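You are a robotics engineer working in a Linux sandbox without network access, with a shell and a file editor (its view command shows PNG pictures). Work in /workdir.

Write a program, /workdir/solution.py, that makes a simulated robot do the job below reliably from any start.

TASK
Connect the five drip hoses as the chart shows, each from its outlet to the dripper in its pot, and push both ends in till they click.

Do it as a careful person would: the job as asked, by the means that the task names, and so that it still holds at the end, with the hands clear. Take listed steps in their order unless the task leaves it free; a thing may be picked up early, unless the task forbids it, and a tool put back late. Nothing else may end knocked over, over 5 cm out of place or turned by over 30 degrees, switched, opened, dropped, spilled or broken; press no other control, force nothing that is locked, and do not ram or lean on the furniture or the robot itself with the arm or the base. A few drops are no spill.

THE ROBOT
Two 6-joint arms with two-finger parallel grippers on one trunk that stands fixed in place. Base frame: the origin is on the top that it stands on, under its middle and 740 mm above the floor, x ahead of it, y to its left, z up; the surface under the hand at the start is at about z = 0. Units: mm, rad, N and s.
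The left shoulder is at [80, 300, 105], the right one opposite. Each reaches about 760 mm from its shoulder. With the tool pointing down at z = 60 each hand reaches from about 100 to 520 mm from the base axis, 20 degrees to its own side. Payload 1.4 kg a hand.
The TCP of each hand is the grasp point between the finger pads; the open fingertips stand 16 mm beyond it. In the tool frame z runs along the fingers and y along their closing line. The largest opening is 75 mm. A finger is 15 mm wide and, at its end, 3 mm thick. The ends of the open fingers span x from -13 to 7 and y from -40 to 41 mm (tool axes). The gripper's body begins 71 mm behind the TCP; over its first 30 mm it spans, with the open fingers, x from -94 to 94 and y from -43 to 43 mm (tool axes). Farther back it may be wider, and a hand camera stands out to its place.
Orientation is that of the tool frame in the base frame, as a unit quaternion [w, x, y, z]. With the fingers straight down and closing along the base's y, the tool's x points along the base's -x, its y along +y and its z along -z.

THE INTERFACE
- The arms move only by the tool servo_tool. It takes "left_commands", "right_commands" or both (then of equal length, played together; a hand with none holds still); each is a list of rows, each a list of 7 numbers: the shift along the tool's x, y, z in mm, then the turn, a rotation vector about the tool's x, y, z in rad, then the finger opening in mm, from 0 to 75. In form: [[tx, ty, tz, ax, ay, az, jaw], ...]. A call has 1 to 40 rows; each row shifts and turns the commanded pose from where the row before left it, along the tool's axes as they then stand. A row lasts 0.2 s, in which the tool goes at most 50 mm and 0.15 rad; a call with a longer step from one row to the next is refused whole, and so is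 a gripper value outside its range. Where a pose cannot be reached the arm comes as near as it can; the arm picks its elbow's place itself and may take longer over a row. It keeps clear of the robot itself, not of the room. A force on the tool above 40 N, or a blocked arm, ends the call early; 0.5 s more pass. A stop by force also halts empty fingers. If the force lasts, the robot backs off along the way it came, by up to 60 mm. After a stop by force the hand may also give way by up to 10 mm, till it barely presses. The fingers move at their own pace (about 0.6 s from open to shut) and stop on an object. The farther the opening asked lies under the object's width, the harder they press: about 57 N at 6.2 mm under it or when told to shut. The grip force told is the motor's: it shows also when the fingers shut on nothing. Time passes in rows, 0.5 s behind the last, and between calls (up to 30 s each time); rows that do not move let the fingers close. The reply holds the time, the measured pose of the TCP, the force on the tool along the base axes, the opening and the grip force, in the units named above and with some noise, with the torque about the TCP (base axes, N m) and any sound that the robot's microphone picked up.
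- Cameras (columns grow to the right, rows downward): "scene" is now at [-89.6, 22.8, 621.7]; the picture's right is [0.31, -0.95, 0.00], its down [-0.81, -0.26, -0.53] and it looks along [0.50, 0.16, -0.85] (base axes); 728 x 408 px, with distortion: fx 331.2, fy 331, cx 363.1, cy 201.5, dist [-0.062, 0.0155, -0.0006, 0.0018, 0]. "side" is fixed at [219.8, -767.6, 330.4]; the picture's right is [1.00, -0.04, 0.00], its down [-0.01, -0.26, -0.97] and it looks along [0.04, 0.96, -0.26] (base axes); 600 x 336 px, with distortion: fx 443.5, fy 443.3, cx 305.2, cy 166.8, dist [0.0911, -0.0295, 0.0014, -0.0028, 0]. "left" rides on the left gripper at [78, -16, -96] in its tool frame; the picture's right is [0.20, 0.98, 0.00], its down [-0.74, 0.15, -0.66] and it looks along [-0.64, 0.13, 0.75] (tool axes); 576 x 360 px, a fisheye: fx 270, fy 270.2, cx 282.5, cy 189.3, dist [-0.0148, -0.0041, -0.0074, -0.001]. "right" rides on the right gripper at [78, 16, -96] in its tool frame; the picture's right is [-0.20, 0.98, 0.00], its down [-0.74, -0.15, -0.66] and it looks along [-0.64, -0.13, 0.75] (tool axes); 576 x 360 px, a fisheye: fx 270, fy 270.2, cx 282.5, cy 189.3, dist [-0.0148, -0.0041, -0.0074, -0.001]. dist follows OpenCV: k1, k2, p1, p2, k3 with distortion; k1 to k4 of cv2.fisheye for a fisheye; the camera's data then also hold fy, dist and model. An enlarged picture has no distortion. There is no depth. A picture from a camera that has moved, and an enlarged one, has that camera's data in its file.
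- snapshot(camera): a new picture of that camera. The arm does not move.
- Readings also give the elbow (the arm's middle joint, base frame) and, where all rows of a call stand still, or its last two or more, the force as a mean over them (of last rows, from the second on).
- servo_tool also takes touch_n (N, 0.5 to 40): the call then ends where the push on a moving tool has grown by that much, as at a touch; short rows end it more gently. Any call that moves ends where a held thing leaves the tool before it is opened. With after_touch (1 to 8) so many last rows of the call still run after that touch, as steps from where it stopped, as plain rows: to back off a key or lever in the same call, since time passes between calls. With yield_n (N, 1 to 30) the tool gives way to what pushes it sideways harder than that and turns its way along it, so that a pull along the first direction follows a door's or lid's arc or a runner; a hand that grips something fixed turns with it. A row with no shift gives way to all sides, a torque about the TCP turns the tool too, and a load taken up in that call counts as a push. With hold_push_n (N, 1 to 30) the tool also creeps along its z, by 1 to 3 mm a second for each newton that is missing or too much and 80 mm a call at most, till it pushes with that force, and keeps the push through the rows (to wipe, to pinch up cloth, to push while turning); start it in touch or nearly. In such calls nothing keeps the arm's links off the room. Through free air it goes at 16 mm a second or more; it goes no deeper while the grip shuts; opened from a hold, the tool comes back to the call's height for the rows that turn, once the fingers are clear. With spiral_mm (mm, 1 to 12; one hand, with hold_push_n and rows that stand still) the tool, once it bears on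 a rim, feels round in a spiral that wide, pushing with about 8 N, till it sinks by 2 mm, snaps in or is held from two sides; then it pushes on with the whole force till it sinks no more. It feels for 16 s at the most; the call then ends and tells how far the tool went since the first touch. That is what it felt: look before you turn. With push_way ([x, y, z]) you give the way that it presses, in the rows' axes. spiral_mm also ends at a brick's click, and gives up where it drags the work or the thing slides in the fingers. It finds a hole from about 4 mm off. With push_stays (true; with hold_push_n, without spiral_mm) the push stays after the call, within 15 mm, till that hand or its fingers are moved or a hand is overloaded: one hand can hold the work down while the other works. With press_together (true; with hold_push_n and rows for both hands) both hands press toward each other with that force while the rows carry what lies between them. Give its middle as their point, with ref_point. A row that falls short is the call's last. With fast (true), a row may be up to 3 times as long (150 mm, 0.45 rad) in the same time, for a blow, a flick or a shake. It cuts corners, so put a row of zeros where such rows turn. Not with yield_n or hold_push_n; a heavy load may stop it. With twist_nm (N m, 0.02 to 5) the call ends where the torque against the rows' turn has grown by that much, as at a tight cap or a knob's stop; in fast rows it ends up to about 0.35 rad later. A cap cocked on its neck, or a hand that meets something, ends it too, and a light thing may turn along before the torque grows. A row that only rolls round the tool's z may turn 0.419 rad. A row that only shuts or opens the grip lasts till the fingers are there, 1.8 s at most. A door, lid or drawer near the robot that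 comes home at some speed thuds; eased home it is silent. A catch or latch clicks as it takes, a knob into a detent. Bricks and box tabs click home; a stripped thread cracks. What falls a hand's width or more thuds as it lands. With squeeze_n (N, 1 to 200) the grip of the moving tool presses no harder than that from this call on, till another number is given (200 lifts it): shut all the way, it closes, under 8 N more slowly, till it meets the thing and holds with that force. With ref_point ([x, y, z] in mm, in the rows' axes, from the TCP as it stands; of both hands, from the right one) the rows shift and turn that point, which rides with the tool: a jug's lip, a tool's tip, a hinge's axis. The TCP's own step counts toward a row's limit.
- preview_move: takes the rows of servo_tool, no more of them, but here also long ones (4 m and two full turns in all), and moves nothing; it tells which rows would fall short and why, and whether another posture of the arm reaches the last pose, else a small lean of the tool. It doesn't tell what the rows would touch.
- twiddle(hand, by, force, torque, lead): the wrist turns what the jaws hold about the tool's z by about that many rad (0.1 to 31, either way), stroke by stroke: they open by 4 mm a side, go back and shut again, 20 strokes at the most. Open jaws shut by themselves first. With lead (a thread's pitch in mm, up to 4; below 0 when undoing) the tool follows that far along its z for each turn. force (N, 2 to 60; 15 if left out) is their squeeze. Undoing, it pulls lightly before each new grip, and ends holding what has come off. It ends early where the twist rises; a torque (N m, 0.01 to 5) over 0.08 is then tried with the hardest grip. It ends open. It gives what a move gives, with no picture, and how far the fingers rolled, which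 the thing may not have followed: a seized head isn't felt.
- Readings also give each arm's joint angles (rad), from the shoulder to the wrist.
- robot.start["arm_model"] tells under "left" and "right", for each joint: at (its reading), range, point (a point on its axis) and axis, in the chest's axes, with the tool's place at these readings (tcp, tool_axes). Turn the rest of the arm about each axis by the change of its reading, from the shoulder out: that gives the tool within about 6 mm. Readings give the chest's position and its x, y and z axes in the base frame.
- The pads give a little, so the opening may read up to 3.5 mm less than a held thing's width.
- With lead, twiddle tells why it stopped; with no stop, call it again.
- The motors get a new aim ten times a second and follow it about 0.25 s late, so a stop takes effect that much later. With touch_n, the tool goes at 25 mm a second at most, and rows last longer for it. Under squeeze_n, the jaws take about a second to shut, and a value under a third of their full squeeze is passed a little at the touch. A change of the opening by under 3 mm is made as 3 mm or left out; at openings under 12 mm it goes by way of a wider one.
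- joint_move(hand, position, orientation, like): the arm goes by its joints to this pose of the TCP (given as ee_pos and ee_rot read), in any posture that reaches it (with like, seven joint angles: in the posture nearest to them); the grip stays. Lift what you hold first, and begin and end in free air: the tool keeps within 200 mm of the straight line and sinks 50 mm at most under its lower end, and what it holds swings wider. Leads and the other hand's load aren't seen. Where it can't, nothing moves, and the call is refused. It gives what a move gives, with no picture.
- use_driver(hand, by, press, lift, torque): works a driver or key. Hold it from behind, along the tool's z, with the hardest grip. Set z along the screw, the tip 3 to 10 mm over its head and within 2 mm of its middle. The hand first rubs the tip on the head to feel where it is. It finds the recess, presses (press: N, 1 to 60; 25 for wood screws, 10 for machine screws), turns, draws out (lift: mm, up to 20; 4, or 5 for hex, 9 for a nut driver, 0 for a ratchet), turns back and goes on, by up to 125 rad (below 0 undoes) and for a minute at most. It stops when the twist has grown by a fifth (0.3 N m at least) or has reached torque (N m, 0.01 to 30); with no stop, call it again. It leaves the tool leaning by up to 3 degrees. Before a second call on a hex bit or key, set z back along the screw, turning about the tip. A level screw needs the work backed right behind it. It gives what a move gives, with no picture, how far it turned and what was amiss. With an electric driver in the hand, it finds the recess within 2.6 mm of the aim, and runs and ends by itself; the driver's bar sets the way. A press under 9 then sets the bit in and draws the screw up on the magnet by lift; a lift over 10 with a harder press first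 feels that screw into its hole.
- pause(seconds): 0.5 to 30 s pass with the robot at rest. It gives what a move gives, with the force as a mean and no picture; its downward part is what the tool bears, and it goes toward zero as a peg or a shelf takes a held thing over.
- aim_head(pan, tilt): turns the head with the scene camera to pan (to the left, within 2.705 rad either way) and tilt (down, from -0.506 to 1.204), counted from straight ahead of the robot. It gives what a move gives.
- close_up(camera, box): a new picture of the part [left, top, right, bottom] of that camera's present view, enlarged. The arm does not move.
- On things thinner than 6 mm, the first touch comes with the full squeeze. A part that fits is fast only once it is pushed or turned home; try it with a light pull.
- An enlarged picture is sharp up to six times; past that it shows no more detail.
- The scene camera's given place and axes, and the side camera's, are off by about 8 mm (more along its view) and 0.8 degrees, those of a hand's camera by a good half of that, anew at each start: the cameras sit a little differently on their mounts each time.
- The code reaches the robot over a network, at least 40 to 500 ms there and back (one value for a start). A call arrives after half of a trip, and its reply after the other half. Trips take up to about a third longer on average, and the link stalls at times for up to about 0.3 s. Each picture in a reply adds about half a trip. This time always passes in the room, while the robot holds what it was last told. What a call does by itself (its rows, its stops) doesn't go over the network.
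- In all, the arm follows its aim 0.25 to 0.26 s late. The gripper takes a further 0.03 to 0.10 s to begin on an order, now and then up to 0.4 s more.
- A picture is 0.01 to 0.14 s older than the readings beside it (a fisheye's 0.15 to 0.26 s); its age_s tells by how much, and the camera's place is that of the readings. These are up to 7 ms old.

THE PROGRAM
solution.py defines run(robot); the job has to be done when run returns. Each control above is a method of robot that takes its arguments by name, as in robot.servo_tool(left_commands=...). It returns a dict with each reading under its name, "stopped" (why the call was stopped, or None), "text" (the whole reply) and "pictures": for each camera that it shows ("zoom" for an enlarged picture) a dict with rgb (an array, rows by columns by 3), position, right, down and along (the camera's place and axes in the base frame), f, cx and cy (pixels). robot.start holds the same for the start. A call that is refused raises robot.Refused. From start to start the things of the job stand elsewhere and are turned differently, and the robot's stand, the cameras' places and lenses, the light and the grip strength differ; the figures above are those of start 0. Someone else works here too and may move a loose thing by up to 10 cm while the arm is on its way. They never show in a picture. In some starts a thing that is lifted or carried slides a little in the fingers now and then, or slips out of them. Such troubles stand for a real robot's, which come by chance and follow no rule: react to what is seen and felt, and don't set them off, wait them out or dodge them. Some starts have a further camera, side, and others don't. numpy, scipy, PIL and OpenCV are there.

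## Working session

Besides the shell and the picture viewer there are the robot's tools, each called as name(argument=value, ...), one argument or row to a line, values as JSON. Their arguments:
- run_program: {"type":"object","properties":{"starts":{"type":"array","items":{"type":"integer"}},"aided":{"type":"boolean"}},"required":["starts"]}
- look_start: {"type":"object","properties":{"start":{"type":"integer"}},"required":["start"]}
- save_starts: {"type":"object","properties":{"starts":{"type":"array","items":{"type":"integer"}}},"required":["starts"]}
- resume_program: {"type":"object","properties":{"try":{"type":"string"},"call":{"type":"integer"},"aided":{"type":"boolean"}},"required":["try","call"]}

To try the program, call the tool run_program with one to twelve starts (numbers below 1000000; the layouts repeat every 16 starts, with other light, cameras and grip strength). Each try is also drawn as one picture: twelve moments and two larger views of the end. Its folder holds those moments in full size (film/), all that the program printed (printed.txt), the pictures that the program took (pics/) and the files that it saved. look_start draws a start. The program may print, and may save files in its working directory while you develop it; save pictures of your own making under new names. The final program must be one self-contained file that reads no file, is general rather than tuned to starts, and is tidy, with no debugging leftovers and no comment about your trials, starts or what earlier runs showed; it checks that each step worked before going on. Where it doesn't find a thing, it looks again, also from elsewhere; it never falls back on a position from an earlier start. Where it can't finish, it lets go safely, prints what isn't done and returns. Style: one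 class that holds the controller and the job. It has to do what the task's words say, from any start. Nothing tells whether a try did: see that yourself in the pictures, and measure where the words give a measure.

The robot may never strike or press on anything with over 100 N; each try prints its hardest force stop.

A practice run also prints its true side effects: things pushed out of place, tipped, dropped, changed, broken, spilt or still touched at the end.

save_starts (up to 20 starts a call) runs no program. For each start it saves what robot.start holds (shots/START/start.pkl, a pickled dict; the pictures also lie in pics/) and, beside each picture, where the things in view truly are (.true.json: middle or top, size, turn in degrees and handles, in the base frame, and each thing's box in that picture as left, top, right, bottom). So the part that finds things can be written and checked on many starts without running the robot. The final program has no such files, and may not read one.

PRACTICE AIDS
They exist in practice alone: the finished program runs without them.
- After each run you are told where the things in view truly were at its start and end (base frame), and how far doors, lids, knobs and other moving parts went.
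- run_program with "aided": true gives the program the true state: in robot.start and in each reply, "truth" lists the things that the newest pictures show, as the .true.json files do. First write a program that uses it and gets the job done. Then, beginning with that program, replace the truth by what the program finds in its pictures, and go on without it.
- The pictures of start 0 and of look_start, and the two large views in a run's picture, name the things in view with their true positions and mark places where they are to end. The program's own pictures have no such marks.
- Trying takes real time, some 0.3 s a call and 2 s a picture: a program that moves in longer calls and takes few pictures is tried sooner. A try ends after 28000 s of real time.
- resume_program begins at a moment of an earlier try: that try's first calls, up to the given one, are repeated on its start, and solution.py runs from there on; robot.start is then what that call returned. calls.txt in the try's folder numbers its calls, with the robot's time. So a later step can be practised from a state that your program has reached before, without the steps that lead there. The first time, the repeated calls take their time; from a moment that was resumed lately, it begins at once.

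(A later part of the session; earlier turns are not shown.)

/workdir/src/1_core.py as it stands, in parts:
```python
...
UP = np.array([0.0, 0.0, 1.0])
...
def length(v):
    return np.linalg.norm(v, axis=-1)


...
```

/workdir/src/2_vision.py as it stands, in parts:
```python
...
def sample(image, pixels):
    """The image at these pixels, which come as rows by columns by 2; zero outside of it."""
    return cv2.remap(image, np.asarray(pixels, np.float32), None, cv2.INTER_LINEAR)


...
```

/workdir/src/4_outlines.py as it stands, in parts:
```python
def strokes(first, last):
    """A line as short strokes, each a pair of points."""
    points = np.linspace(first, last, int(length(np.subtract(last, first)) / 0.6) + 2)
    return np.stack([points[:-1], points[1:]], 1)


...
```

```bash
cd /workdir && cat src/3_hoses.py src/4_outlines.py
```

```text
# Bounds on how a colour differs from the table's: in log red over blue, log green, log brightness.
TINTS = {"green": ((-0.3, 0.55), (0.2, 9), (-9, 0.2)),
         "black": ((0.02, 0.45), (-0.2, 0.16), (-9, -0.38)),
         "white": ((0.1, 0.5), (-0.15, 0.15), (0.15, 9)),
         "brown": ((0.45, 9), (-0.3, 0.09), (-9, 0.1)),
         "grey": ((0.09, 0.42), (-0.15, 0.15), (-0.36, 0.17)),
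         "brass": ((0.55, 9), (0.1, 9), (-9, 9))}
# A connector along its pin, from its middle: the hose's start, the body's two ends, the pin's tip.
TAIL, BODY_BACK, BODY_FRONT, PIN_TIP = -19.5, -13.5, 8.5, 19.5
BODY_RADIUS, PIN_RADIUS, HOSE_LENGTH = 6.0, 3.0, 416.0


def tint_maps(view, grid, bodies=()):
    """For each hose colour and for brass, how surely each point of a 1 mm grid has it.

    What lies behind the convex `bodies`, each given by its corners, is left out.
    """
    rgb = view.rgb.copy()
    for corners in bodies:
        if ((corners - view.place) @ view.axes[:, 2]).min() > 20:
            cv2.fillConvexPoly(rgb, cv2.convexHull(np.int32(project(view, corners))), (0, 0, 0))
    rgb = sample(rgb, project(view, grid))
    tints = np.log(rgb + 6) @ np.float32([[1, -0.5, 1 / 3], [0, 1, 1 / 3], [-1, -0.5, 1 / 3]])
    seen = cv2.erode((rgb.min(-1) > 0).astype(np.uint8), disc(3)) > 0
    if seen.sum() < 100:
        return {name: np.zeros(seen.shape, np.float32) for name in TINTS}
    table = np.median(tints[seen & (tints[..., 0] <= np.percentile(tints[seen, 0], 40))], 0)
    for _ in range(3):
        bare = np.float32(seen & (abs(tints - table) < (0.07, 0.06, 0.35)).all(-1))
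        table = (blur(tints * bare[..., None], 14) + 0.01 * table) / (blur(bare, 14) + 0.01)[..., None]
    tints = blur(tints - table, 0.6)
    maps = {}
    for name, bounds in TINTS.items():
        low, high = np.transpose(bounds)
        inside = (np.minimum(tints - low, high - tints) / (0.08, 0.08, 0.14)).min(-1)
        maps[name] = np.float32(seen * np.clip(inside + 0.5, 0, 1))
    return maps


def end_stencil():
    """Points along and across a lying connector, and weights for its colour and for brass there."""
    along, across = np.meshgrid(np.arange(-30, 24, 1.5), np.arange(-11, 11.1, 1.375))
    off = abs(across)

    def share(first, last, inner, outer):
        mask = (along > first) & (along < last) & (off >= inner) & (off < outer)
        return mask / mask.sum()

    own = (0.35 * share(BODY_BACK, BODY_FRONT, 0, 3.5) + 0.35 * share(BODY_BACK, BODY_FRONT, 3.5, 6)
           + 0.1 * share(-30, BODY_BACK, 0, 2.5) - 0.5 * share(-22, BODY_FRONT, 7.5, 12)
           - 0.3 * share(BODY_FRONT + 1, 24, 0, 8) - 0.1 * share(-30, TAIL, 4, 8))
    brass = 0.4 * share(BODY_FRONT, PIN_TIP - 2, 0, 3) - 0.4 * share(BODY_FRONT, 24, 5, 9)
    used = (own != 0) | (brass != 0)
    return along[used], across[used], own[used], brass[used]


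def find_ends(maps, grid, colour):
    """The lying connectors of that colour, the surest first: middle, the pin's azimuth, score."""
    along, across, *weights = end_stencil()

    def best(poses):
        x, y, azimuth = np.array(list(itertools.product(*poses))).T[..., None]
        rows = x + along * np.cos(azimuth) - across * np.sin(azimuth)
        columns = y + along * np.sin(azimuth) + across * np.cos(azimuth)
        body, pin = (sample(maps[name], np.dstack([columns, rows])) @ weight
                     for name, weight in zip((colour, "brass"), weights))
        scores = body + pin - 2 * np.maximum(0.14 - pin, 0)
        i = scores.argmax()
        return x[i, 0], y[i, 0], azimuth[i, 0], scores[i]

    thick = blur(maps[colour], 3.5) - 0.7 * blur(maps[colour], 9)
    spots = np.argwhere((thick >= cv2.dilate(thick, disc(9))) & (thick > 0.22))
    ends = []
    for x, y in sorted(spots, key=lambda spot: -thick[tuple(spot)])[:40]:
        azimuth, span = 0.0, np.pi
        for reach, count in ((7.5, 7), (2.0, 5), (0.6, 5)):
            steps = np.linspace(-reach, reach, count)
            x, y, azimuth, score = best((x + steps, y + steps, azimuth + np.linspace(-span, span, 25)))
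            span = max(span / 12, 0.08)
        ends.append(Bag(middle=grid[0, 0] + (x, y, 0), azimuth=azimuth, score=score, colour=colour))
    kept = []
    for end in sorted(ends, key=lambda end: -end.score):
        if end.score > 0.6 and all(length(end.middle - other.middle) > 14 for other in kept):
            kept.append(end)
    return kept


def strokes(first, last):
    """A line as short strokes, each a pair of points."""
    points = np.linspace(first, last, int(length(np.subtract(last, first)) / 0.6) + 2)
    return np.stack([points[:-1], points[1:]], 1)


def socket_outline(eye, top, radius, height):
    """The strokes of an upright cylinder's edges as they show from `eye`."""
    toward = azimuth_of(eye - top)
    grazing = np.arccos(radius / length((eye - top) * FLAT))
    near = radius * level(toward + np.linspace(-grazing, grazing, 25))
    far = radius * level(toward + np.linspace(grazing, 2 * np.pi - grazing, 25))
    arcs = [np.stack([arc[:-1], arc[1:]], 1) for arc in (near, far, near - height * UP)]
    sides = [strokes(point - 0.5 * UP, point - (height - 0.5) * UP) for point in near[[0, -1]]]
    return top + np.concatenate(arcs + sides)


def pin_outline(eye, tip, pin):
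    """The strokes of a connector's pin and of its body's front as they show from `eye`."""
    across = unit(np.cross(pin, eye - tip))
    toward = np.cross(across, pin)
    long, wide = PIN_TIP - BODY_FRONT, PIN_RADIUS
    lines = [((long - 0.5, wide, 0), (2.2, wide, 0)), ((1.8, wide - 0.1, 0), (0.2, wide - 0.9, 0)),
             ((0, 0, 0), (0, wide - 1.2, 0)), ((long, 0, 3), (long, 5.8, 3)),
             ((long + 0.3, 6.25, 0), (long + 3, 6.25, 0))]
    half = np.concatenate([strokes(*line) for line in lines])
    return tip + np.concatenate([half, half * (1, -1, 1)]) @ np.array([-pin, across, toward])


def fit_outline(view, outline, spread):
    """The numbers, of about this spread, that lay `outline` on the picture's edges, and a score to 1.

    `outline` turns the numbers into strokes.
    """
    spread = np.array(spread, float)
    x, reach = np.zeros(len(spread)), 2.3 * spread
    for sigma, step in ((4.0, 4.0), (2.2, 1.8), (1.2, 0.7), (1.0, 0.25)):
        drawn = project(view, outline(x))
        middles, normals = drawn.mean(1), unit(drawn[:, 1] - drawn[:, 0]) @ [[0, 1], [-1, 0]]
        effects = np.array([((project(view, outline(x + nudge)).mean(1) - middles) * normals).sum(1)
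                            for nudge in np.diag(spread) / 10]) * 10 / spread[:, None]
        steps = step / np.percentile(abs(effects), 85, axis=1)
        ranges = [np.arange(-n, n + 1) * size for n, size in zip(np.round(reach / steps), steps)]
        changes = np.array(list(itertools.product(*ranges)))
        moves = changes @ effects
        offsets = np.arange(-abs(moves).max() - sigma, abs(moves).max() + sigma + 1, 0.5)
        profiles = sample(blur(view.rgb, sigma), middles[:, None] + offsets[:, None] * normals[:, None])
        rise = length(np.gradient(profiles, axis=1)) * 4 * sigma / (profiles.mean((1, 2))[:, None] + 30)
        edges = np.float32(rise / (rise + 0.2) * (profiles.min(-1) > 0))
        scores = sample(edges, np.dstack(np.broadcast_arrays((moves - offsets[0]) * 2,
                                                             np.arange(len(edges))))).mean(1)
        best = np.argmax(scores - 0.006 * (((x + changes) / spread) ** 2).sum(1))
        x, reach = x + changes[best], np.minimum(1.6 * steps, 2.3 * spread)
    return x, scores[best]


def sight_axes(eye, point):
    """Rows: across the line of sight and level, square to both, and along it."""
    return axes_from(point - eye, np.cross(point - eye, UP)).T
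```

```bash
cd /workdir && cat src/5_motion.py
```

```text
# Poses over the table that show the digits and icons: back from and beside the middle outlet,
# height, and the hand's heading and angle in degrees.
CALIBRATION_POSES = [(60, 230, 160, 0, 20), (120, 90, 110, 20, 50), (60, -70, 110, 10, 50),
                     (160, -70, 130, -50, 20), (180, -10, 170, -50, 60), (130, 50, 150, -70, 50),
                     (120, 100, 130, -140, -10)]


PARKED = np.array([-0.35, -0.55, 1.25, 1.35, np.pi / 2, 0.0])     # upright, out of the head's view
LEAN, STEEP = 62 * DEG, 28 * DEG          # the fingers' angle to the pin: to set it in, to push it
GRASP = np.array([0.5, 0.0, 13.5])        # a held connector's middle, in the tool's axes
SIDE_ROOM = 500.0                                                 # the arms stay within this y


def arm_shape(arm, q, jaw):
    """Balls (x, y, z, radius) that stand for the fingers, gripper, camera, wrist and forearm."""
    place, axes, joints, directions = truly(arm, q)
    finger = [(7, 3, 16), (-7, 3, 16), (7, 7, -5), (-23, 7, 0), (-39, 11, -15), (-54, 14, -25),
              (-68, 17, -34), (-84, 19, -39), (-100, 20, -44), (7, 15, -35), (7, 22, -62)]
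    hand = [(x, side * (jaw / 2 + y), z, 0) for x, y, z in finger for side in (-1, 1)]
    hand += [(x, y, -75, 0) for x in (-94, -44, 7) for y in (-43, 0, 43)]
    hand = np.array(hand + [(*arm.eye + (7, 0, -12), 18), (40, 0, -120, 8), (-44, 0, -110, 32)], float)
    hand[:, :3] = place + hand[:, :3] @ axes.T
    wrist = [joints[4] + directions[4] * arm.side * out for out in (0, 45, 90)]
    forearm = np.linspace(joints[3], joints[2], 4)
    return np.vstack([hand, np.column_stack([[*wrist, *forearm], np.full(7, 33.0)])])


class DripHoseJob:
    """The controller of both arms, and the job.  A step that fails raises RuntimeError."""

    def __init__(self, robot):
        self.robot = robot
        self.reply = robot.start
        self.head = Bag(name="scene", mount=np.zeros(6))
        self.arms = [self.new_arm("left", 1), self.new_arm("right", -1)]
        self.clicks = 0
        self.white = None
        self.manifold = None
        self.chart_x = None
        self.pots = {}
        self.hoses = []

    def new_arm(self, name, side):
        start = self.robot.start
        model = start["arm_model"][name]
        arm = Bag(name=name, side=side, base=np.add(model["point"][0], start["chest position"]),
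                  limits=np.array(model["range"])[JOINTS], jaw=75.0, parked=False,
                  shift=np.zeros(3), bias=np.zeros(6), sag=np.zeros(6), mount=np.zeros(6))
        arm.command, arm.view = self.joints(arm), view_of(start["pictures"][name])
        place, axes = self.pose(arm)
        arm.eye, arm.gaze = (arm.view.place - place) @ axes, axes.T @ arm.view.axes
        return arm

    # ------------------------------------------------------------------ moving

    def joints(self, arm):
        """The joint angles as the motors read them."""
        axes = Rotation.from_quat(np.roll(self.reply[arm.name + "_ee_rot"], -1)).as_matrix()
        q = inverse(arm, np.array(self.reply[arm.name + "_ee_pos"]), axes)
        return q if np.isfinite(q).all() else np.array(self.reply[arm.name + "_joint angles"])[JOINTS]

    def pose(self, arm, q=None):
        """The tool's true place and axes, now or at these readings."""
        return truly(arm, self.joints(arm) if q is None else q)[:2]

    @staticmethod
    def solve(arm, point, axes, at=np.zeros(3)):
        """The readings at which the tool's point `at` is truly at `point`, with these axes."""
        q = inverse(arm, point - axes @ at - arm.shift, axes)
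        return q - joint_error(arm, q) if np.isfinite(q).all() else q

    def command(self, arm, path, jaw=None, pace=1.0, rest=0):
        """Leads the joints' command through the angles of `path`."""
        if min(joint_room(arm, q) for q in path) < -0.02:
            raise RuntimeError("a pose is out of reach")
        arm.jaw, arm.parked = float(arm.jaw if jaw is None else jaw), False
        rows = []
        for goal in path:
            fine = [forward(arm, q)[:2] for q in np.linspace(arm.command, goal, 5)]
            count = 4 * max(max(length(b - a) / 40, length(turn_vector(p.T @ q)) / 0.125)
                            for (a, p), (b, q) in zip(fine, fine[1:]))
            poses = [forward(arm, q)[:2] for q in np.linspace(arm.command, goal, int(count / pace) + 2)]
            rows += [[*(p.T @ (b - a)).tolist(), *turn_vector(p.T @ q).tolist(), arm.jaw]
                     for (a, p), (b, q) in zip(poses, poses[1:])]
            arm.command = goal
        rows += [[0.0] * 6 + [arm.jaw]] * rest
        for first in range(0, len(rows), 40):
            self.reply = self.robot.servo_tool(**{arm.name + "_commands": rows[first:first + 40]})
            heard = str(self.reply.get("heard"))
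            self.clicks += "snap" in heard or "click" in heard
            if self.reply["stopped"]:
                arm.command = self.joints(arm)
                raise RuntimeError(f"the {arm.name} arm stopped: {self.reply['stopped']}")

    def follow(self, arm, path, **how):
        """Moves the joints through `path`, leading each by what its friction makes it lag."""
        before = [self.joints(arm), *path[:-1]]
        self.command(arm, [q + FRICTION * np.tanh((q - last) / 0.005)
                           for q, last in zip(path, before)], **how)

    def glide(self, arm, point, axes=None, at=np.zeros(3), **how):
        """Takes the tool's point `at` straight to `point`, turning evenly to `axes`."""
        place, now = self.pose(arm)
        start = place + now @ at
        twist = np.zeros(3) if axes is None else turn_vector(axes @ now.T)
        count = int(max(length(point - start) / 25, length(twist) / 0.08)) + 1
        self.follow(arm, [self.solve(arm, start + (point - start) * t, turn(twist * t) @ now, at)
                          for t in np.arange(1, count + 1) / count], **how)

    def travel(self, arm, goal, **how):
        """Goes by the joints to `goal`, with the shoulder raised as far as the way needs."""
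        start = self.joints(arm)
        if joint_room(arm, goal) < 0:
            raise RuntimeError("a pose is out of reach")

        def room(q):
            return self.room(arm, q, arm.jaw, wide=True)

        needed = min(25.0, room(start) - 3, room(goal) - 3)
        ways = []
        for lift in (0.0, 0.1, 0.2, 0.3, 0.45, 0.6):
            raised = np.array([0, lift, 0, 0, 0, 0])
            ways.append((min(room(q - raised) for q in np.linspace(start, goal, 14)), lift))
            if ways[-1][0] >= needed:
                break
        raised = np.array([0, max(ways)[1], 0, 0, 0, 0])
        self.follow(arm, [start - raised, goal - raised, goal] if raised.any() else [goal], **how)

    def landing(self, arm, q, at, z):
        """Where the tool's point `at` gets to height z by the shoulder alone, and the readings there."""
        q = q.copy()
        for _ in range(3):
            place, axes, joints, directions = truly(arm, q)
            point = place + axes @ at
            q[1] += (z - point[2]) / np.cross(directions[1], point - joints[1])[2]
        return point, q

    def trim(self, arm, at, goal, within=0.6):
        """Turns the wrist till the shoulder alone would land the tool's point `at` on `goal`.

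        The big joints stick and slip by several millimetres, so they rest in the meantime.
        """
        for _ in range(9):
            q = self.joints(arm)
            point, landed = self.landing(arm, q, at, goal[2])
            miss = (goal - point)[:2]
            if length(miss) < within:
                return
            effects = []
            for nudge in np.eye(6)[3:] * 0.01:
                moved, other = self.landing(arm, q + nudge, at, goal[2])
                effects.append([*(moved - point)[:2] * 100, (other - landed)[1] * 3000])
            terms = np.vstack([np.transpose(effects), np.diag([10.0, 10.0, 12.0])])
            change = np.r_[0, 0, 0, np.linalg.lstsq(terms, np.r_[miss, np.zeros(4)], rcond=None)[0]]
            way = np.sign(change) * (abs(change) > 0.0012)
            lead = way * np.maximum(way * (arm.command - q), 0.8 * FRICTION)
            self.command(arm, [np.where(way != 0, q + lead + 0.8 * change, arm.command)])

    def lower(self, arm, at, z):
        """Lets the tool's point `at` down to height z by the shoulder alone."""
        q = arm.command.copy()
        q[1] = self.landing(arm, self.joints(arm), at, z)[1][1] + FRICTION[1]
        self.command(arm, [q], pace=0.12)

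    def bear(self, arm, at, point, axes, force):
        """Presses down with the tool's point `at` on `point`, at whatever height it has got to."""
        place, now = self.pose(arm)
        q = self.solve(arm, point * FLAT + (place + now @ at) * UP, axes, at)
        self.command(arm, [q + joint_load(arm, q, -force * UP, at) / STIFFNESS], pace=0.4)

    def park(self, arm):
        """Swings the arm out of the head's view, and ties its command to the readings again."""
        if not arm.parked:
            self.travel(arm, PARKED)
            place, axes = forward(arm, PARKED)[:2]
            self.reply = self.robot.joint_move(
                hand=arm.name, position=place.tolist(),
                orientation=np.roll(Rotation.from_matrix(axes).as_quat(), 1).tolist())
            arm.command, arm.parked = PARKED, True

    def room(self, arm, q, jaw, wide=False, tips=True):
        """How far the arm is from the things and from the robot itself; -1 if it can't get there."""
        if joint_room(arm, q) < 0:
            return -1.0
        balls = arm_shape(arm, q, jaw)[0 if tips else 8:]
        shoulder, elbow = truly(arm, q)[2][1:3]
        own = [(*point, 42) for point in np.linspace(shoulder, elbow, 8)]
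        own += [(*other.base[:2], z, 62) for other in self.arms for z in (40, 100)]
        own += [(-0.15 * z, 0, z, 50) for z in range(0, 500, 40)]
        own, hand = np.array(own), balls[:-4, None]
        apart = length(hand[..., :3] - own[:, :3]) - hand[..., 3] - own[:, 3]
        return min(self.clearance(balls, wide), apart.min())

    def clearance(self, balls, wide=False):
        """How far these balls are from the table and what stands on it.

        With `wide`, the room that plants and plugged hoses take up counts too.
        """
        points, z = balls[:, :3], balls[:, 2]
        gaps = [z, SIDE_ROOM + 25 - abs(points[:, 1])]
        if self.manifold:
            along, back, _ = ((points - self.manifold.place) @ self.manifold.axes).T
            slope = 0.6 * (z - DIGIT_Z) - 0.8 * (back + DIGIT_AHEAD)
            gaps.append(np.max([abs(along - 10) - 150, abs(back + 8) - 26, z - OUTLET_Z, slope], 0))
        if self.chart_x:
            gaps.append(self.chart_x - points[:, 0])
        for pot in self.pots.values():
            away = length((points - pot.middle) * FLAT)
            gaps.append(np.maximum(away - POT_RADIUS, z - (PLANT_Z if wide else DRIPPER_Z)))
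        for socket in [socket for hose in self.hoses for socket in hose.sockets if socket.plugged]:
            away = length((points - socket.place) * FLAT)
            gaps.append(np.maximum(away - (55 if wide else 7), z - socket.place[2] - (75 if wide else 30)))
        return np.min(gaps - balls[:, 3])

    def bodies(self):
        """The corners of the manifold and of each pot with its plant."""
        box = [(along, back, z) for along in (-139, 160) for back, z in
               ((-33, 0), (-31, 4), (-8, OUTLET_Z), (17, OUTLET_Z), (17, 0))]
        ring = level(np.arange(12) * np.pi / 6)
        pot = np.vstack([ring * 36, ring * (POT_RADIUS + 2) + RIM_Z * UP, ring * 30 + PLANT_Z * UP])
        return [self.manifold.place + box @ self.manifold.axes.T,
                *(pot + other.middle * FLAT for other in self.pots.values())]

    # ------------------------------------------------------------------ looking

    def take(self, camera, box=None):
        """A picture, or a close-up of a box in it, and the arm's readings for it."""
        q = None if camera is self.head else self.joints(camera)
        if box:
            return view_of(self.robot.close_up(camera=camera.name, box=box)["pictures"]["zoom"]), q
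        camera.view = view_of(self.robot.snapshot(camera=camera.name)["pictures"][camera.name])
        return camera.view, q

    def box_round(self, camera, points):
        """The box of the camera's picture that holds all these points."""
        q = None if camera is self.head else self.joints(camera)
        pixels = project(self.corrected(camera, camera.view, q), points)
        size = np.array(camera.view.rgb.shape[1::-1])
        span = np.clip(np.ptp(pixels, axis=0), 40, size)
        corner = np.clip((pixels.min(0) + pixels.max(0) - span) / 2, 0, size - span)
        return [int(n) for n in (*corner, *corner + span)]

    def corrected(self, camera, view, q):
        """The view from where the camera truly is."""
        place, axes = view.place, view.axes
        if q is not None:
            tool, frame = self.pose(camera, q)
            place, axes = tool + frame @ camera.eye, frame @ camera.gaze
        return placed(view, place + axes @ camera.mount[:3], axes @ turn(camera.mount[3:]))

    def look(self, camera, points=None):
        """A picture from where the camera truly is; with `points`, a close-up of them."""
        box = None if points is None else self.box_round(camera, points)
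        return self.corrected(camera, *self.take(camera, box))

    def aim_head(self, pan=0.0, tilt=0.88):
        self.reply = self.robot.aim_head(pan=pan, tilt=tilt)
        return self.take(self.head)[0]

    # ------------------------------------------------------------------ getting to know the scene

    def survey(self):
        """Reads the chart, calibrates arms and cameras, and finds the sockets."""
        for arm in self.arms:
            self.command(arm, [arm.command - [0, 0.3, 0, 0, 0, 0]], pace=0.6)
            self.park(arm)
        for pan, tilt in ((0.0, 0.88), (0.0, 0.7), (0.2, 0.8), (-0.2, 0.8)):
            whole = self.aim_head(pan, tilt)
            corners = [(x, y, DIGIT_Z) for x in (290, 490) for y in (-250, 250)]
            front = self.take(self.head, self.box_round(self.head, corners))[0]
            digits = digit_row(front)
            if digits is None:
                continue
            corners = digits[2] + [(x, y, z) for x, z in ((180, 90), (280, 320)) for y in (-240, 170)]
            back = self.take(self.head, self.box_round(self.head, corners))[0]
            chart = read_chart(back)
            if chart:
                break
        else:
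            raise RuntimeError("the manifold or the chart was not found")
        self.white = white_of(whole.rgb)
        self.place_manifold(digits)
        self.calibrate(digits, front, back)
        self.aim_head()
        self.find_pots(list(POT_HUES))
        for number, (colour, pot) in enumerate(chart):
            place = self.manifold.place + self.manifold.axes @ (PITCH * (number - 2), 0, OUTLET_Z)
            outlet = Bag(name=f"outlet {number + 1}", place=place, pot=None, plugged=False)
            self.hoses.append(Bag(colour=colour, sockets=[outlet, self.pots[pot].dripper]))

    def place_manifold(self, digits):
        along = unit((digits[4] - digits[0]) * FLAT)
        back = np.cross(UP, along)
        self.manifold = Bag(place=digits.mean(0) * FLAT + DIGIT_AHEAD * back,
                            axes=np.column_stack([along, back, UP]))

    def find_pots(self, names):
        """Looks with the head for these pots and the drippers in them."""
        middle = self.manifold.place + (50, 0, RIM_Z)
        views = [self.look(self.head, middle + [(x, y + side, 0) for x in (-130, 130) for y in (-190, 190)])
                 for side in (-270, 0, 270)]
        for name in names:
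            rim, seen = find_pot(views, self.white, name, middle, (230, 500))
            if seen < 0.25:
                raise RuntimeError(f"the {name} pot was not found")
            guess = rim * FLAT + DRIPPER_Z * UP
            ring, score = max((find_ring(view, guess, 24) for view in views), key=lambda found: found[1])
            pot = self.pots.setdefault(name, Bag(dripper=Bag(name=f"the {name} pot", pot=name, plugged=False)))
            pot.middle, pot.dripper.place = rim, ring if score > 0.5 else guess

    def calibrate(self, digits, *head_views):
        """Shows the digits and icons to each hand camera from several poses, and its fingertips."""
        shots = [(self.head, view, None) for view in head_views]
        fingers = []
        for arm in self.arms:
            fingers.append(self.sight_fingers(arm))
            for back, aside, height, heading, angle in CALIBRATION_POSES:
                q = inverse(arm, self.manifold.place + (-back, arm.side * aside, height),
                            plugging(arm.side * heading * DEG, angle * DEG))
                if joint_room(arm, q) > 0.05:
                    self.travel(arm, q, jaw=0, rest=1)
                    shots.append((arm, *self.take(arm)))
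            self.park(arm)
        self.adjust(digits, shots, fingers)

    def sight_fingers(self, arm):
        """The tips of the open fingers in a close-up, cleared of what lies behind them."""
        box, pictures = None, []
        for heading in arm.side * DEG * np.array([15.0, -40.0, -70.0]):
            place = arm.base * FLAT + 200 * level(heading) + 110 * UP
            self.travel(arm, inverse(arm, place, plugging(heading, 5 * DEG)), jaw=75, rest=1)
            tip = FINGER_TIP + (0, self.reply[arm.name + "_grip_width"] / 2, 0)
            tips = np.array([tip, tip * (1, -1, 1)])
            place, axes = self.pose(arm)
            box = box or self.box_round(arm, place + (tips * (1, 1.7, 1)) @ axes.T)
            view, q = self.take(arm, box)
            pictures.append(view.rgb)
        view.rgb = np.max(pictures, 0)
        expected, behind = (project(self.corrected(arm, view, q), place + (tips - back) @ axes.T)
                            for back in (0, (6, 0, 32)))
        found = finger_tips(view, expected, behind)
        if found is None or length(found - expected).max() > 0.25 * view.focal[0]:
            raise RuntimeError(f"the {arm.name} camera does not show the fingertips")
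        return arm, view, q, tips, found

    def adjust(self, digits, shots, fingers):
        """Fits the joints' errors, the cameras' mounts and the landmarks to all the pictures."""
        spots = [(digit_spots(view), icon_spots(view)) for _, view, _ in shots]
        icons = spots[1][1]
        names = sorted(icons, key=lambda name: -icons[name][1])
        marks = Bag(row=np.array([*digits.mean(0)[:2], azimuth_of(digits[4] - digits[0])]), slip=np.zeros((5, 3)),
                    icons=np.array([on_level(shots[1][1], icons[name], 135 + 40 * i)
                                    for i, name in enumerate(names)]))
        unknowns = [(marks, "row", (20, 20, 0.05)), (marks, "slip", (0.7, 0.3, 0.3)), (marks, "icons", 40),
                    (self.head, "mount", (7, 7, 16, 0.012, 0.012, 0.012))]
        for arm in self.arms:
            unknowns += [(arm, "shift", (7, 4, 4)), (arm, "bias", np.repeat((0.014, 0.04), 3)),
                         (arm, "sag", (0, 0.002, 0.002, 0.005, 0.005, 0)),
                         (arm, "mount", (4, 4, 9, 0.008, 0.008, 0.008))]
        first = [getattr(owner, name).copy() for owner, name, _ in unknowns]
        cuts = np.cumsum([value.size for value in first])

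        def landmarks(x):
            for (owner, name, spread), value, part in zip(unknowns, first, np.split(x, cuts)):
                setattr(owner, name, value + part.reshape(value.shape) * spread)
            row = (*marks.row[:2], DIGIT_Z) + np.outer(np.arange(-2, 3) * DIGIT_PITCH, level(marks.row[2]))
            return np.vstack([row + marks.slip[:, [1, 0, 2]], marks.icons])

        def misfit(x):
            points = landmarks(x)
            errors = [project(self.corrected(*shot), points[[i for i, _ in seen]]) - [pixel for _, pixel in seen]
                      for shot, seen in zip(shots, pairs) if seen]
            for arm, view, q, tips, found in fingers:
                place, axes = self.pose(arm, q)
                errors.append((project(self.corrected(arm, view, q), place + tips @ axes.T) - found) / 2)
            errors = np.concatenate(errors).ravel()
            return np.concatenate([x, errors * (1 + (errors / soft) ** 2) ** -0.3 / 0.6])

        x = np.zeros(cuts[-1])
        for gate, soft in ((None, 8.0), (9.0, 2.0), (4.0, 1.0)):
            row = landmarks(x)[:5]
            pairs = [match_digits(project(self.corrected(*shot), row), found, gate)
                     + [(5 + names.index(name), pixel) for name, pixel in named.items()]
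                     for shot, (found, named) in zip(shots, spots)]
            x = least_squares(misfit, x, max_nfev=8, diff_step=None).x
        points = landmarks(x)
        for arm in self.arms:
            if sum(i < 5 for shot, seen in zip(shots, pairs) if shot[0] is arm for i, _ in seen) < 12:
                raise RuntimeError(f"the {arm.name} arm could not be calibrated")
        self.place_manifold(points[:5])
        self.chart_x = points[5:, 0].min() - 15
```

```bash
cd /workdir && cat src/6_job.py dev/dbg.py dev/x2.py dev/mk.sh tmp/lib.py tmp/t.py tmp/show.py
```

```text
    # ------------------------------------------------------------------ picking up

    def scan(self):
        """Finds the connectors that lie on the table, with the head."""
        for arm in self.arms:
            self.park(arm)
        ends = []
        for side in (1, -1):
            view = self.look(self.head, [(x, side * y, 0) for x in (40, 470) for y in (-30, 450)])
            grid = grid_round(np.array([255, 210 * side, BODY_RADIUS]), (215, 240), 1.0)
            maps = tint_maps(view, grid, self.bodies())
            ends += [end for hose in self.hoses for end in find_ends(maps, grid, hose.colour)
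                     if end.middle[1] * side > 0 and end.score > 0.75]
        return ends

    def pick(self, arm, end):
        """Takes a lying connector with a leaning hand."""
        for height in (65, 30):
            axes = picking(end.azimuth, LEAN)
            self.travel(arm, self.solve(arm, end.middle + height * UP, axes, GRASP), jaw=30, rest=1)
            grid = grid_round(end.middle, 60, 1.0)
            found = find_ends(tint_maps(self.look(arm), grid, self.bodies()), grid, end.colour)
            if not found:
                raise RuntimeError(f"the {end.colour} connector is not where it was")
            self.say('seen', height, found[0].middle - end.middle, '%.1f %.2f' % ((found[0].azimuth - end.azimuth) / DEG, found[0].score))
            end = found[0]
        axes = picking(end.azimuth, LEAN)
        self.glide(arm, end.middle + 15 * UP, axes, GRASP, pace=0.5)
        self.trim(arm, GRASP, end.middle, 1.0)
        self.lower(arm, GRASP, BODY_RADIUS - 5)
        self.note(arm, 'down', end.middle)
        self.command(arm, [arm.command], jaw=0, rest=4)
        self.note(arm, 'shut', end.middle)
        self.glide(arm, end.middle + 60 * UP, axes, GRASP, pace=0.6)

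    # ------------------------------------------------------------------ plugging in

    def headings(self, arm, socket):
        """The headings along which this arm can plug into the socket, and the room at each."""
        rooms = {}
        for heading in np.arange(-130, 131, 10) * DEG:
            poses = [self.solve(arm, socket.place + (PIN_TIP + gap) * UP, plugging(heading, angle), GRASP)
                     for gap, angle in ((45, LEAN), (-7, LEAN), (-7, STEEP))]
            if min(joint_room(arm, q) for q in poses) > 0.08:
                rooms[heading] = min(self.room(arm, q, 12, tips=False) for q in poses)
        return {heading: room for heading, room in rooms.items() if room > 4}



# ---------------- development only ----------------
import pickle,time,traceback
np.set_printoptions(precision=1,suppress=True,linewidth=170)
class Dbg(DripHoseJob):
    def __init__(s,robot):
        s.log=open('log.txt','w'); s.shots=[]; s.T={}; s.ncall=0
        class P:
            start=robot.start; Refused=robot.Refused
            def __getattr__(_,n):
                def f(**k):
                    r=getattr(robot,n)(**k); s.ncall+=1
                    if r.get('stopped') or r.get('heard'): s.say('!!',n,r.get('stopped'),r.get('heard'))
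                    if 'truth' in r and r.get('pictures'): s.truth=r['truth']
                    return r
                return f
        if 'arm_model' not in robot.start:
            d=pickle.load(open('/workdir/shots/0/start.pkl','rb')); robot.start['arm_model']=d['arm_model']; robot.start['pictures']=d['pictures']
        super().__init__(P())
    def restore(s,run):
        S=pickle.load(open(f'/workdir/runs/{run}/state.pkl','rb'))
        for a,b in zip(s.arms,S['arms']): vars(a).update({k:b[k] for k in ('shift','bias','sag','mount','eye','gaze')})
        s.head.mount=S['head']; s.manifold=S['manifold']; s.pots=S['pots']; s.hoses=S['hoses']; s.white=S['white']; s.chart_x=S['chart_x']
        for h in s.hoses:
            for k in h.sockets: k.plugged=False
    def note(s,arm,tag,goal,at=None):
        p,R=s.pose(arm); at=GRASP if at is None else at
        s.say(tag,'off',p+R@at-goal,'pin',R@np.array([np.sin(LEAN),0,np.cos(LEAN)])/DEG,'lag',(arm.command-s.joints(arm))*1000,'w',s.reply[arm.name+'_grip_width'],'F',s.reply[arm.name+'_wrist_force'])
    def say(s,*a): print('[%d %.0f]'%(s.ncall,s.reply['t']),*a,file=s.log,flush=True)
    def take(s,camera,box=None):
        v,q=super().take(camera,box); c=s.corrected(camera,v,q)
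        s.shots.append(dict(n=s.ncall,cam=camera.name,zoom=box is not None,raw={k:x for k,x in vars(v).items() if k!='rgb'},q=q,place=c.place,axes=c.axes,tool=None if q is None else s.pose(camera,q),truth=getattr(s,'truth',None),tag=getattr(s,'tag','')))
        return v,q
    def adjust(s,*a):
        pickle.dump((a[0],[(c.name,vars(v),q) for c,v,q in a[1]],[(f[0].name,vars(f[1]),*f[2:]) for f in a[2]]),open('adjust.pkl','wb')) if getattr(s,'keep',0) else 0
        t=time.process_time(); super().adjust(*a); s.say('adjust %.1fs'%(time.process_time()-t),'head',s.head.mount[:3],s.head.mount[3:]/DEG,'manifold',s.manifold.place)
        for m in s.arms: s.say(m.name,m.shift,m.bias/DEG,m.sag*1000,m.mount[:3],m.mount[3:]/DEG)
    def dump(s):
        pickle.dump(dict(shots=s.shots,arms=[{k:v for k,v in vars(a).items() if k!='view'} for a in s.arms],head=s.head.mount,manifold=s.manifold,pots=s.pots,hoses=s.hoses,white=s.white,chart_x=s.chart_x),open('state.pkl','wb'))
    def conns(s,colour=None): return [t for t in s.truth if t['name'].endswith('connector') and (colour is None or t['name'].startswith(colour))]
def run(robot):
    g=Dbg(robot)
    try:
        g.survey(); g.tag='table'; E=g.scan(); g.say([(e.colour,e.middle[:2],round(e.azimuth/DEG)) for e in E])
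        for h in g.hoses:
            for k in h.sockets:
                for a in g.arms: g.say(k.name,a.name,[(round(x/DEG),round(r)) for x,r in g.headings(a,k).items()])
        arm=g.arms[1]; end=min([e for e in E if e.colour=='green'],key=lambda e:e.middle[1]); g.tag='pick'; g.pick(arm,end)
        tip=GRASP+PIN_TIP*np.array([np.sin(LEAN),0,np.cos(LEAN)])
        def zoom(sock=None):
            p,R=g.pose(arm); P=[p+R@tip] + ([sock] if sock is not None else []); box=np.array(list(itertools.product((-15,15),repeat=3)))
            return g.look(arm,np.vstack([x+box for x in P]))
        g.tag='hand'; zoom()
        for sock,hd in ((g.hoses[0].sockets[0],50),(g.hoses[0].sockets[1],20)):
            axes=plugging(hd*DEG,LEAN); S=sock.place.copy()
            g.travel(arm,g.solve(arm,S+(-70,0,70),axes,tip))
            for gap in (45,15,6):
                g.glide(arm,S+gap*UP,axes,tip,pace=.5,rest=1); g.tag='sock%d'%gap; v=zoom(S)
                if gap==45: R,sc=find_ring(v,S,15); g.say('ring',R-S,sc); S=R
                g.note(arm,'gap',S,tip); g.tag='head'; g.look(g.head,S+np.array(list(itertools.product((-30,30),repeat=3))))
            g.glide(arm,S+70*UP,axes,tip); g.look(g.head,g.manifold.place+[(x,y,0) for x in (-200,200) for y in (-280,280)])
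    except Exception: g.say(traceback.format_exc()); print(traceback.format_exc()[-300:])
    g.dump()
#!/bin/bash
cd /workdir; if [ $# -gt 0 ]; then cat src/*.py dev/dbg.py "$@" > solution.py; else cat src/*.py > solution.py; fi; python3 -m py_compile solution.py
import glob,json,pickle,sys,time
exec(compile(''.join(open(f).read() for f in sorted(glob.glob('/workdir/src/*.py'))),'SRC','exec'))
np.set_printoptions(precision=2,suppress=True,linewidth=170)
def lv(path):
    p=json.load(open(path[:-4]+'.json')); p['rgb']=cv2.imread(path)[...,::-1]; return view_of(p)
def bgr(v): return np.clip(getattr(v,'rgb',v),0,255).astype(np.uint8)[...,::-1].copy()
def mark(im,p,c=(0,0,255),s=9):
    for u in np.reshape(p,(-1,2)): cv2.drawMarker(im,tuple(int(round(x)) for x in u),c,0,s)
def sheet(ims,cols,out='/workdir/tmp/a.png',scale=1):
    h=max(i.shape[0] for i in ims); w=max(i.shape[1] for i in ims); M=np.zeros((-(-len(ims)//cols)*h,cols*w,3),np.uint8)
    for k,i in enumerate(ims): M[k//cols*h:,k%cols*w:][:i.shape[0],:i.shape[1]]=i
    cv2.imwrite(out,cv2.resize(M,None,fx=scale,fy=scale,interpolation=cv2.INTER_AREA if scale<1 else cv2.INTER_LINEAR))
import os
def load_run(d):
    S=pickle.load(open(d+'/state.pkl','rb'))
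    fs=[f for f in sorted(glob.glob(d+'/pics/*.png')) if '/000_' not in f]
    js=[json.load(open(f[:-4]+'.json')) for f in fs]; k=0
    for s in S['shots']:
        while not(np.allclose(js[k]['position'],s['raw']['place'],atol=.11) and abs(js[k]['f']-s['raw']['focal'][0])<.2 and abs(js[k]['cx']-s['raw']['centre'][0])<.2): k+=1
        s['file']=fs[k]; k+=1
    return S
def sv(s): return Bag(**{**s['raw'],'place':s['place'],'axes':s['axes'],'rgb':cv2.imread(s['file'])[...,::-1].astype(np.float32)})
def job_of(S):
    class R_: pass
    r=R_(); r.start=pickle.load(open('/workdir/shots/0/start.pkl','rb')); g=DripHoseJob(r)
    for a,b in zip(g.arms,S['arms']): vars(a).update(b)
    g.head.mount=S['head']; g.manifold=S['manifold']; g.pots=S['pots']; g.hoses=S['hoses']; g.white=S['white']; g.chart_x=S['chart_x']; return g
def true_ends(T):
    out=[]
    for t in T:
        if t['name'].endswith('connector'):
            col=t['name'].split()[0]; hs=[x for x in T if x['name']==col+' drip hose']; cc=np.array(t['centre'])
            if not hs: continue
            e=min(hs[0]['corners'],key=lambda k:np.linalg.norm(k-cc)); dd=unit((cc-e)*FLAT); a=np.radians(t['yaw'])
            out.append((col,cc,max([level(a+k*np.pi/2) for k in range(4)],key=lambda v:v@dd)))
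    return out
RUNS=['019_start4','020_start17','020_start18','020_start53','020_start90','020_start109','020_start126','022_start35','023_start71','023_start144','023_start156']
exec(open('/workdir/tmp/lib.py').read())
S=load_run('runs/024_start53'); ims=[]
def draw(im,v,st,c=(255,0,255)):
    for a,b in project(v,st): cv2.circle(im,tuple(np.int32(np.round((a+b)/2))),1,c,-1)
pin0=np.array([np.sin(LEAN),0,np.cos(LEAN)]); tip0=GRASP+PIN_TIP*pin0
for s in S['shots']:
    if not s['tag'].startswith(('hand','sock')): continue
    v=sv(s); p,R=s['tool']; im=bgr(v); tip=p+R@tip0; pin=R@pin0; A=axes_from(tip-v.place,pin).T; t0=time.time()
    x,sc=fit_outline(v,lambda x:pin_outline(v.place,tip+x[:3]@A,unit(pin+x[3]*A[1])),(2.5,1,2,.04)); draw(im,v,pin_outline(v.place,tip+x[:3]@A,unit(pin+x[3]*A[1])))
    print(s['tag'],'pin',x,'%.2f'%sc,end=' ')
    if s['tag']!='hand':
        k=S['hoses'][0].sockets[s['n']>82]; top=k.place+((-2.6,-5.8,0) if s['n']<82 else (1,-1.8,0)); A=sight_axes(v.place,top); H=21 if k.pot else 10
        for Rr in (9.5,):
            f=lambda x:socket_outline(v.place,top+x[:3]@A,Rr,H+x[3]); x,sc=fit_outline(v,f,(1.5,2,5,1)); draw(im,v,f(x),(0,255,255)); print('sock',top+x[:3]@A,x[3].round(1),'%.2f'%sc,'d %.1f'%length(top+x[:3]@A-v.place),end=' ')
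    print('%.1fs'%(time.time()-t0)); ims.append(im[::-1,::-1])
sheet(ims,4,scale=.68)
exec(open('/workdir/tmp/lib.py').read())
# usage: show.py run cols width tag1,tag2 [slice]
r=sorted(glob.glob('/workdir/runs/'+sys.argv[1]+'*'))[-1]; S=load_run(r); tags=sys.argv[4].split(','); W=int(sys.argv[3]); ims=[]
L=[s for s in S['shots'] if any(s['tag'].startswith(t) for t in tags)]
if len(sys.argv)>5: L=eval('L['+sys.argv[5]+']')
for s in L:
    im=cv2.imread(s['file']); k=W/im.shape[1]; im=cv2.resize(im,None,fx=k,fy=k,interpolation=cv2.INTER_AREA)
    if s['cam']!='scene': im=im[::-1,::-1].copy()
    cv2.putText(im,'%d %s'%(s['n'],s['tag']),(3,14),0,.45,(0,255,255),1); ims.append(im)
sheet(ims,int(sys.argv[2]))
```

```bash
cd /workdir && python3 - <<'E'
import re
p='src/4_outlines.py'; s=open(p).read()
a=s.index("        scores = sample(edges, np.dstack"); b=s.index("        best = np.argmax")
s=s[:a]+"        scores = edges[np.arange(len(edges)), np.int32((moves - offsets[0]) * 2 + 0.5)].mean(1)\n"+s[b:]
s=s.replace("for sigma, step in ((4.0, 4.0), (2.2, 1.8), (1.2, 0.7), (1.0, 0.25)):","for sigma, step in ((5.0, 6.0), (2.5, 2.2), (1.2, 0.8), (1.0, 0.3)):")
open(p,'w').write(s)
E
python3 tmp/t.py
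```

```text
hand pin [-0.78  0.12  0.05  0.  ] 0.56 0.1s
sock45 pin [-0.74 -0.05  0.   -0.01] 0.66 sock [443.21  54.12  40.85] 0.1 0.52 d 144.6 0.1s
sock15 pin [-0.78  0.02 -0.87  0.  ] 0.65 Traceback (most recent call last):
  File "/workdir/tmp/t.py", line 14, in <module>
    f=lambda x:socket_outline(v.place,top+x[:3]@A,Rr,H+x[3]); x,sc=fit_outline(v,f,(1.5,2,5,1)); draw(im,v,f(x),(0,255,255)); print('sock',top+x[:3]@A,x[3].round(1),'%.2f'%sc,'d %.1f'%length(top+x[:3]@A-v.place),end=' ')
                                                                   ~~~~~~~~~~~^^^^^^^^^^^^^^^^^
  File "SRC", line 506, in fit_outline
ValueError: operands could not be broadcast together with shapes (104,2) (102,2) 
```

View /workdir/tmp/a.png

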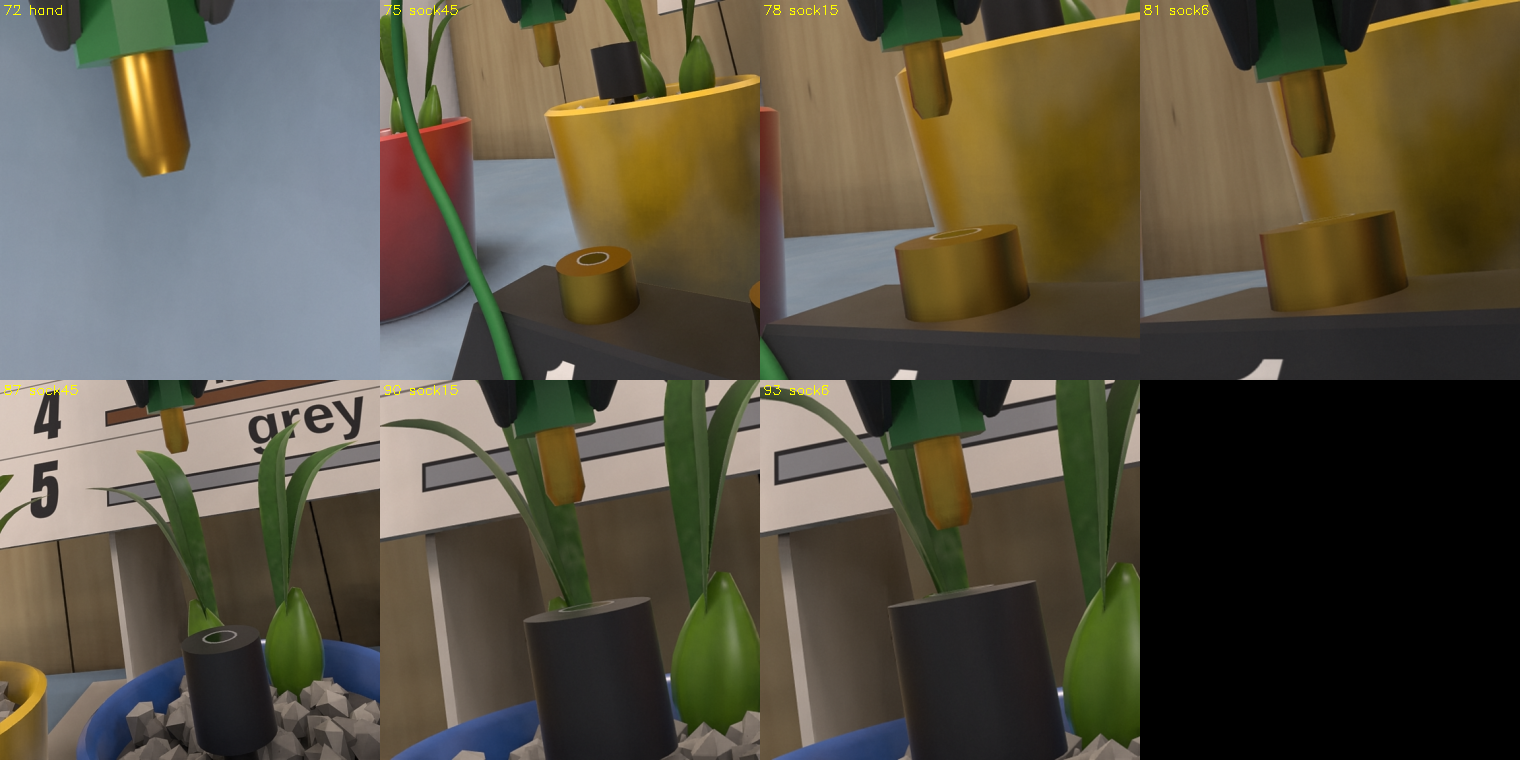

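```bash
cd /workdir && python3 - <<'E'
p='src/4_outlines.py'; s=open(p).read()
s=s.replace('''def strokes(first, last):
    """A line as short strokes, each a pair of points."""
    points = np.linspace(first, last, int(length(np.subtract(last, first)) / 0.6) + 2)
''','''def strokes(first, last, count):
    """A line as short strokes, each a pair of points."""
    points = np.linspace(first, last, count + 1)
''')
s=s.replace("point - (height - 0.5) * UP) for","point - (height - 0.5) * UP, 24) for")
s=s.replace('''    lines = [((long - 0.5, wide, 0), (2.2, wide, 0)), ((1.8, wide - 0.1, 0), (0.2, wide - 0.9, 0)),
             ((0, 0, 0), (0, wide - 1.2, 0)), ((long, 0, 3), (long, 5.8, 3)),
             ((long + 0.3, 6.25, 0), (long + 3, 6.25, 0))]''','''    lines = [((long - 0.5, wide, 0), (2.2, wide, 0), 14), ((1.8, wide - 0.1, 0), (0.2, wide - 0.9, 0), 3),
             ((0, 0, 0), (0, wide - 1.2, 0), 4), ((long, 0, 3), (long, 5.8, 3), 9),
             ((long + 0.3, 6.25, 0), (long + 3, 6.25, 0), 5)]''')
open(p,'w').write(s)
E
python3 tmp/t.py
```

```text
hand pin [-0.81  0.1   0.05  0.  ] 0.56 0.1s
sock45 pin [-0.74 -0.05  0.   -0.01] 0.66 sock [442.84  53.78  41.01] 0.0 0.50 d 144.0 0.1s
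sock15 pin [-0.75  0.02 -0.87  0.  ] 0.65 sock [442.21  53.15  41.16] -0.1 0.53 d 141.5 0.1s
sock6 pin [-0.79  0.02 -1.06 -0.01] 0.64 sock [441.3   53.49  40.95] -0.0 0.49 d 140.7 0.2s
sock45 pin [-0.76  0.   -0.55  0.  ] 0.73 sock [505.33 -32.62  93.78] -0.6 0.61 d 143.8 0.1s
sock15 pin [-0.75  0.05 -0.54 -0.  ] 0.64 sock [505.98 -32.49  93.56] -0.6 0.55 d 137.8 0.1s
sock6 pin [-0.71  0.1  -0.74  0.  ] 0.60 sock [505.46 -32.56  93.77] -0.8 0.51 d 137.7 0.2s
```

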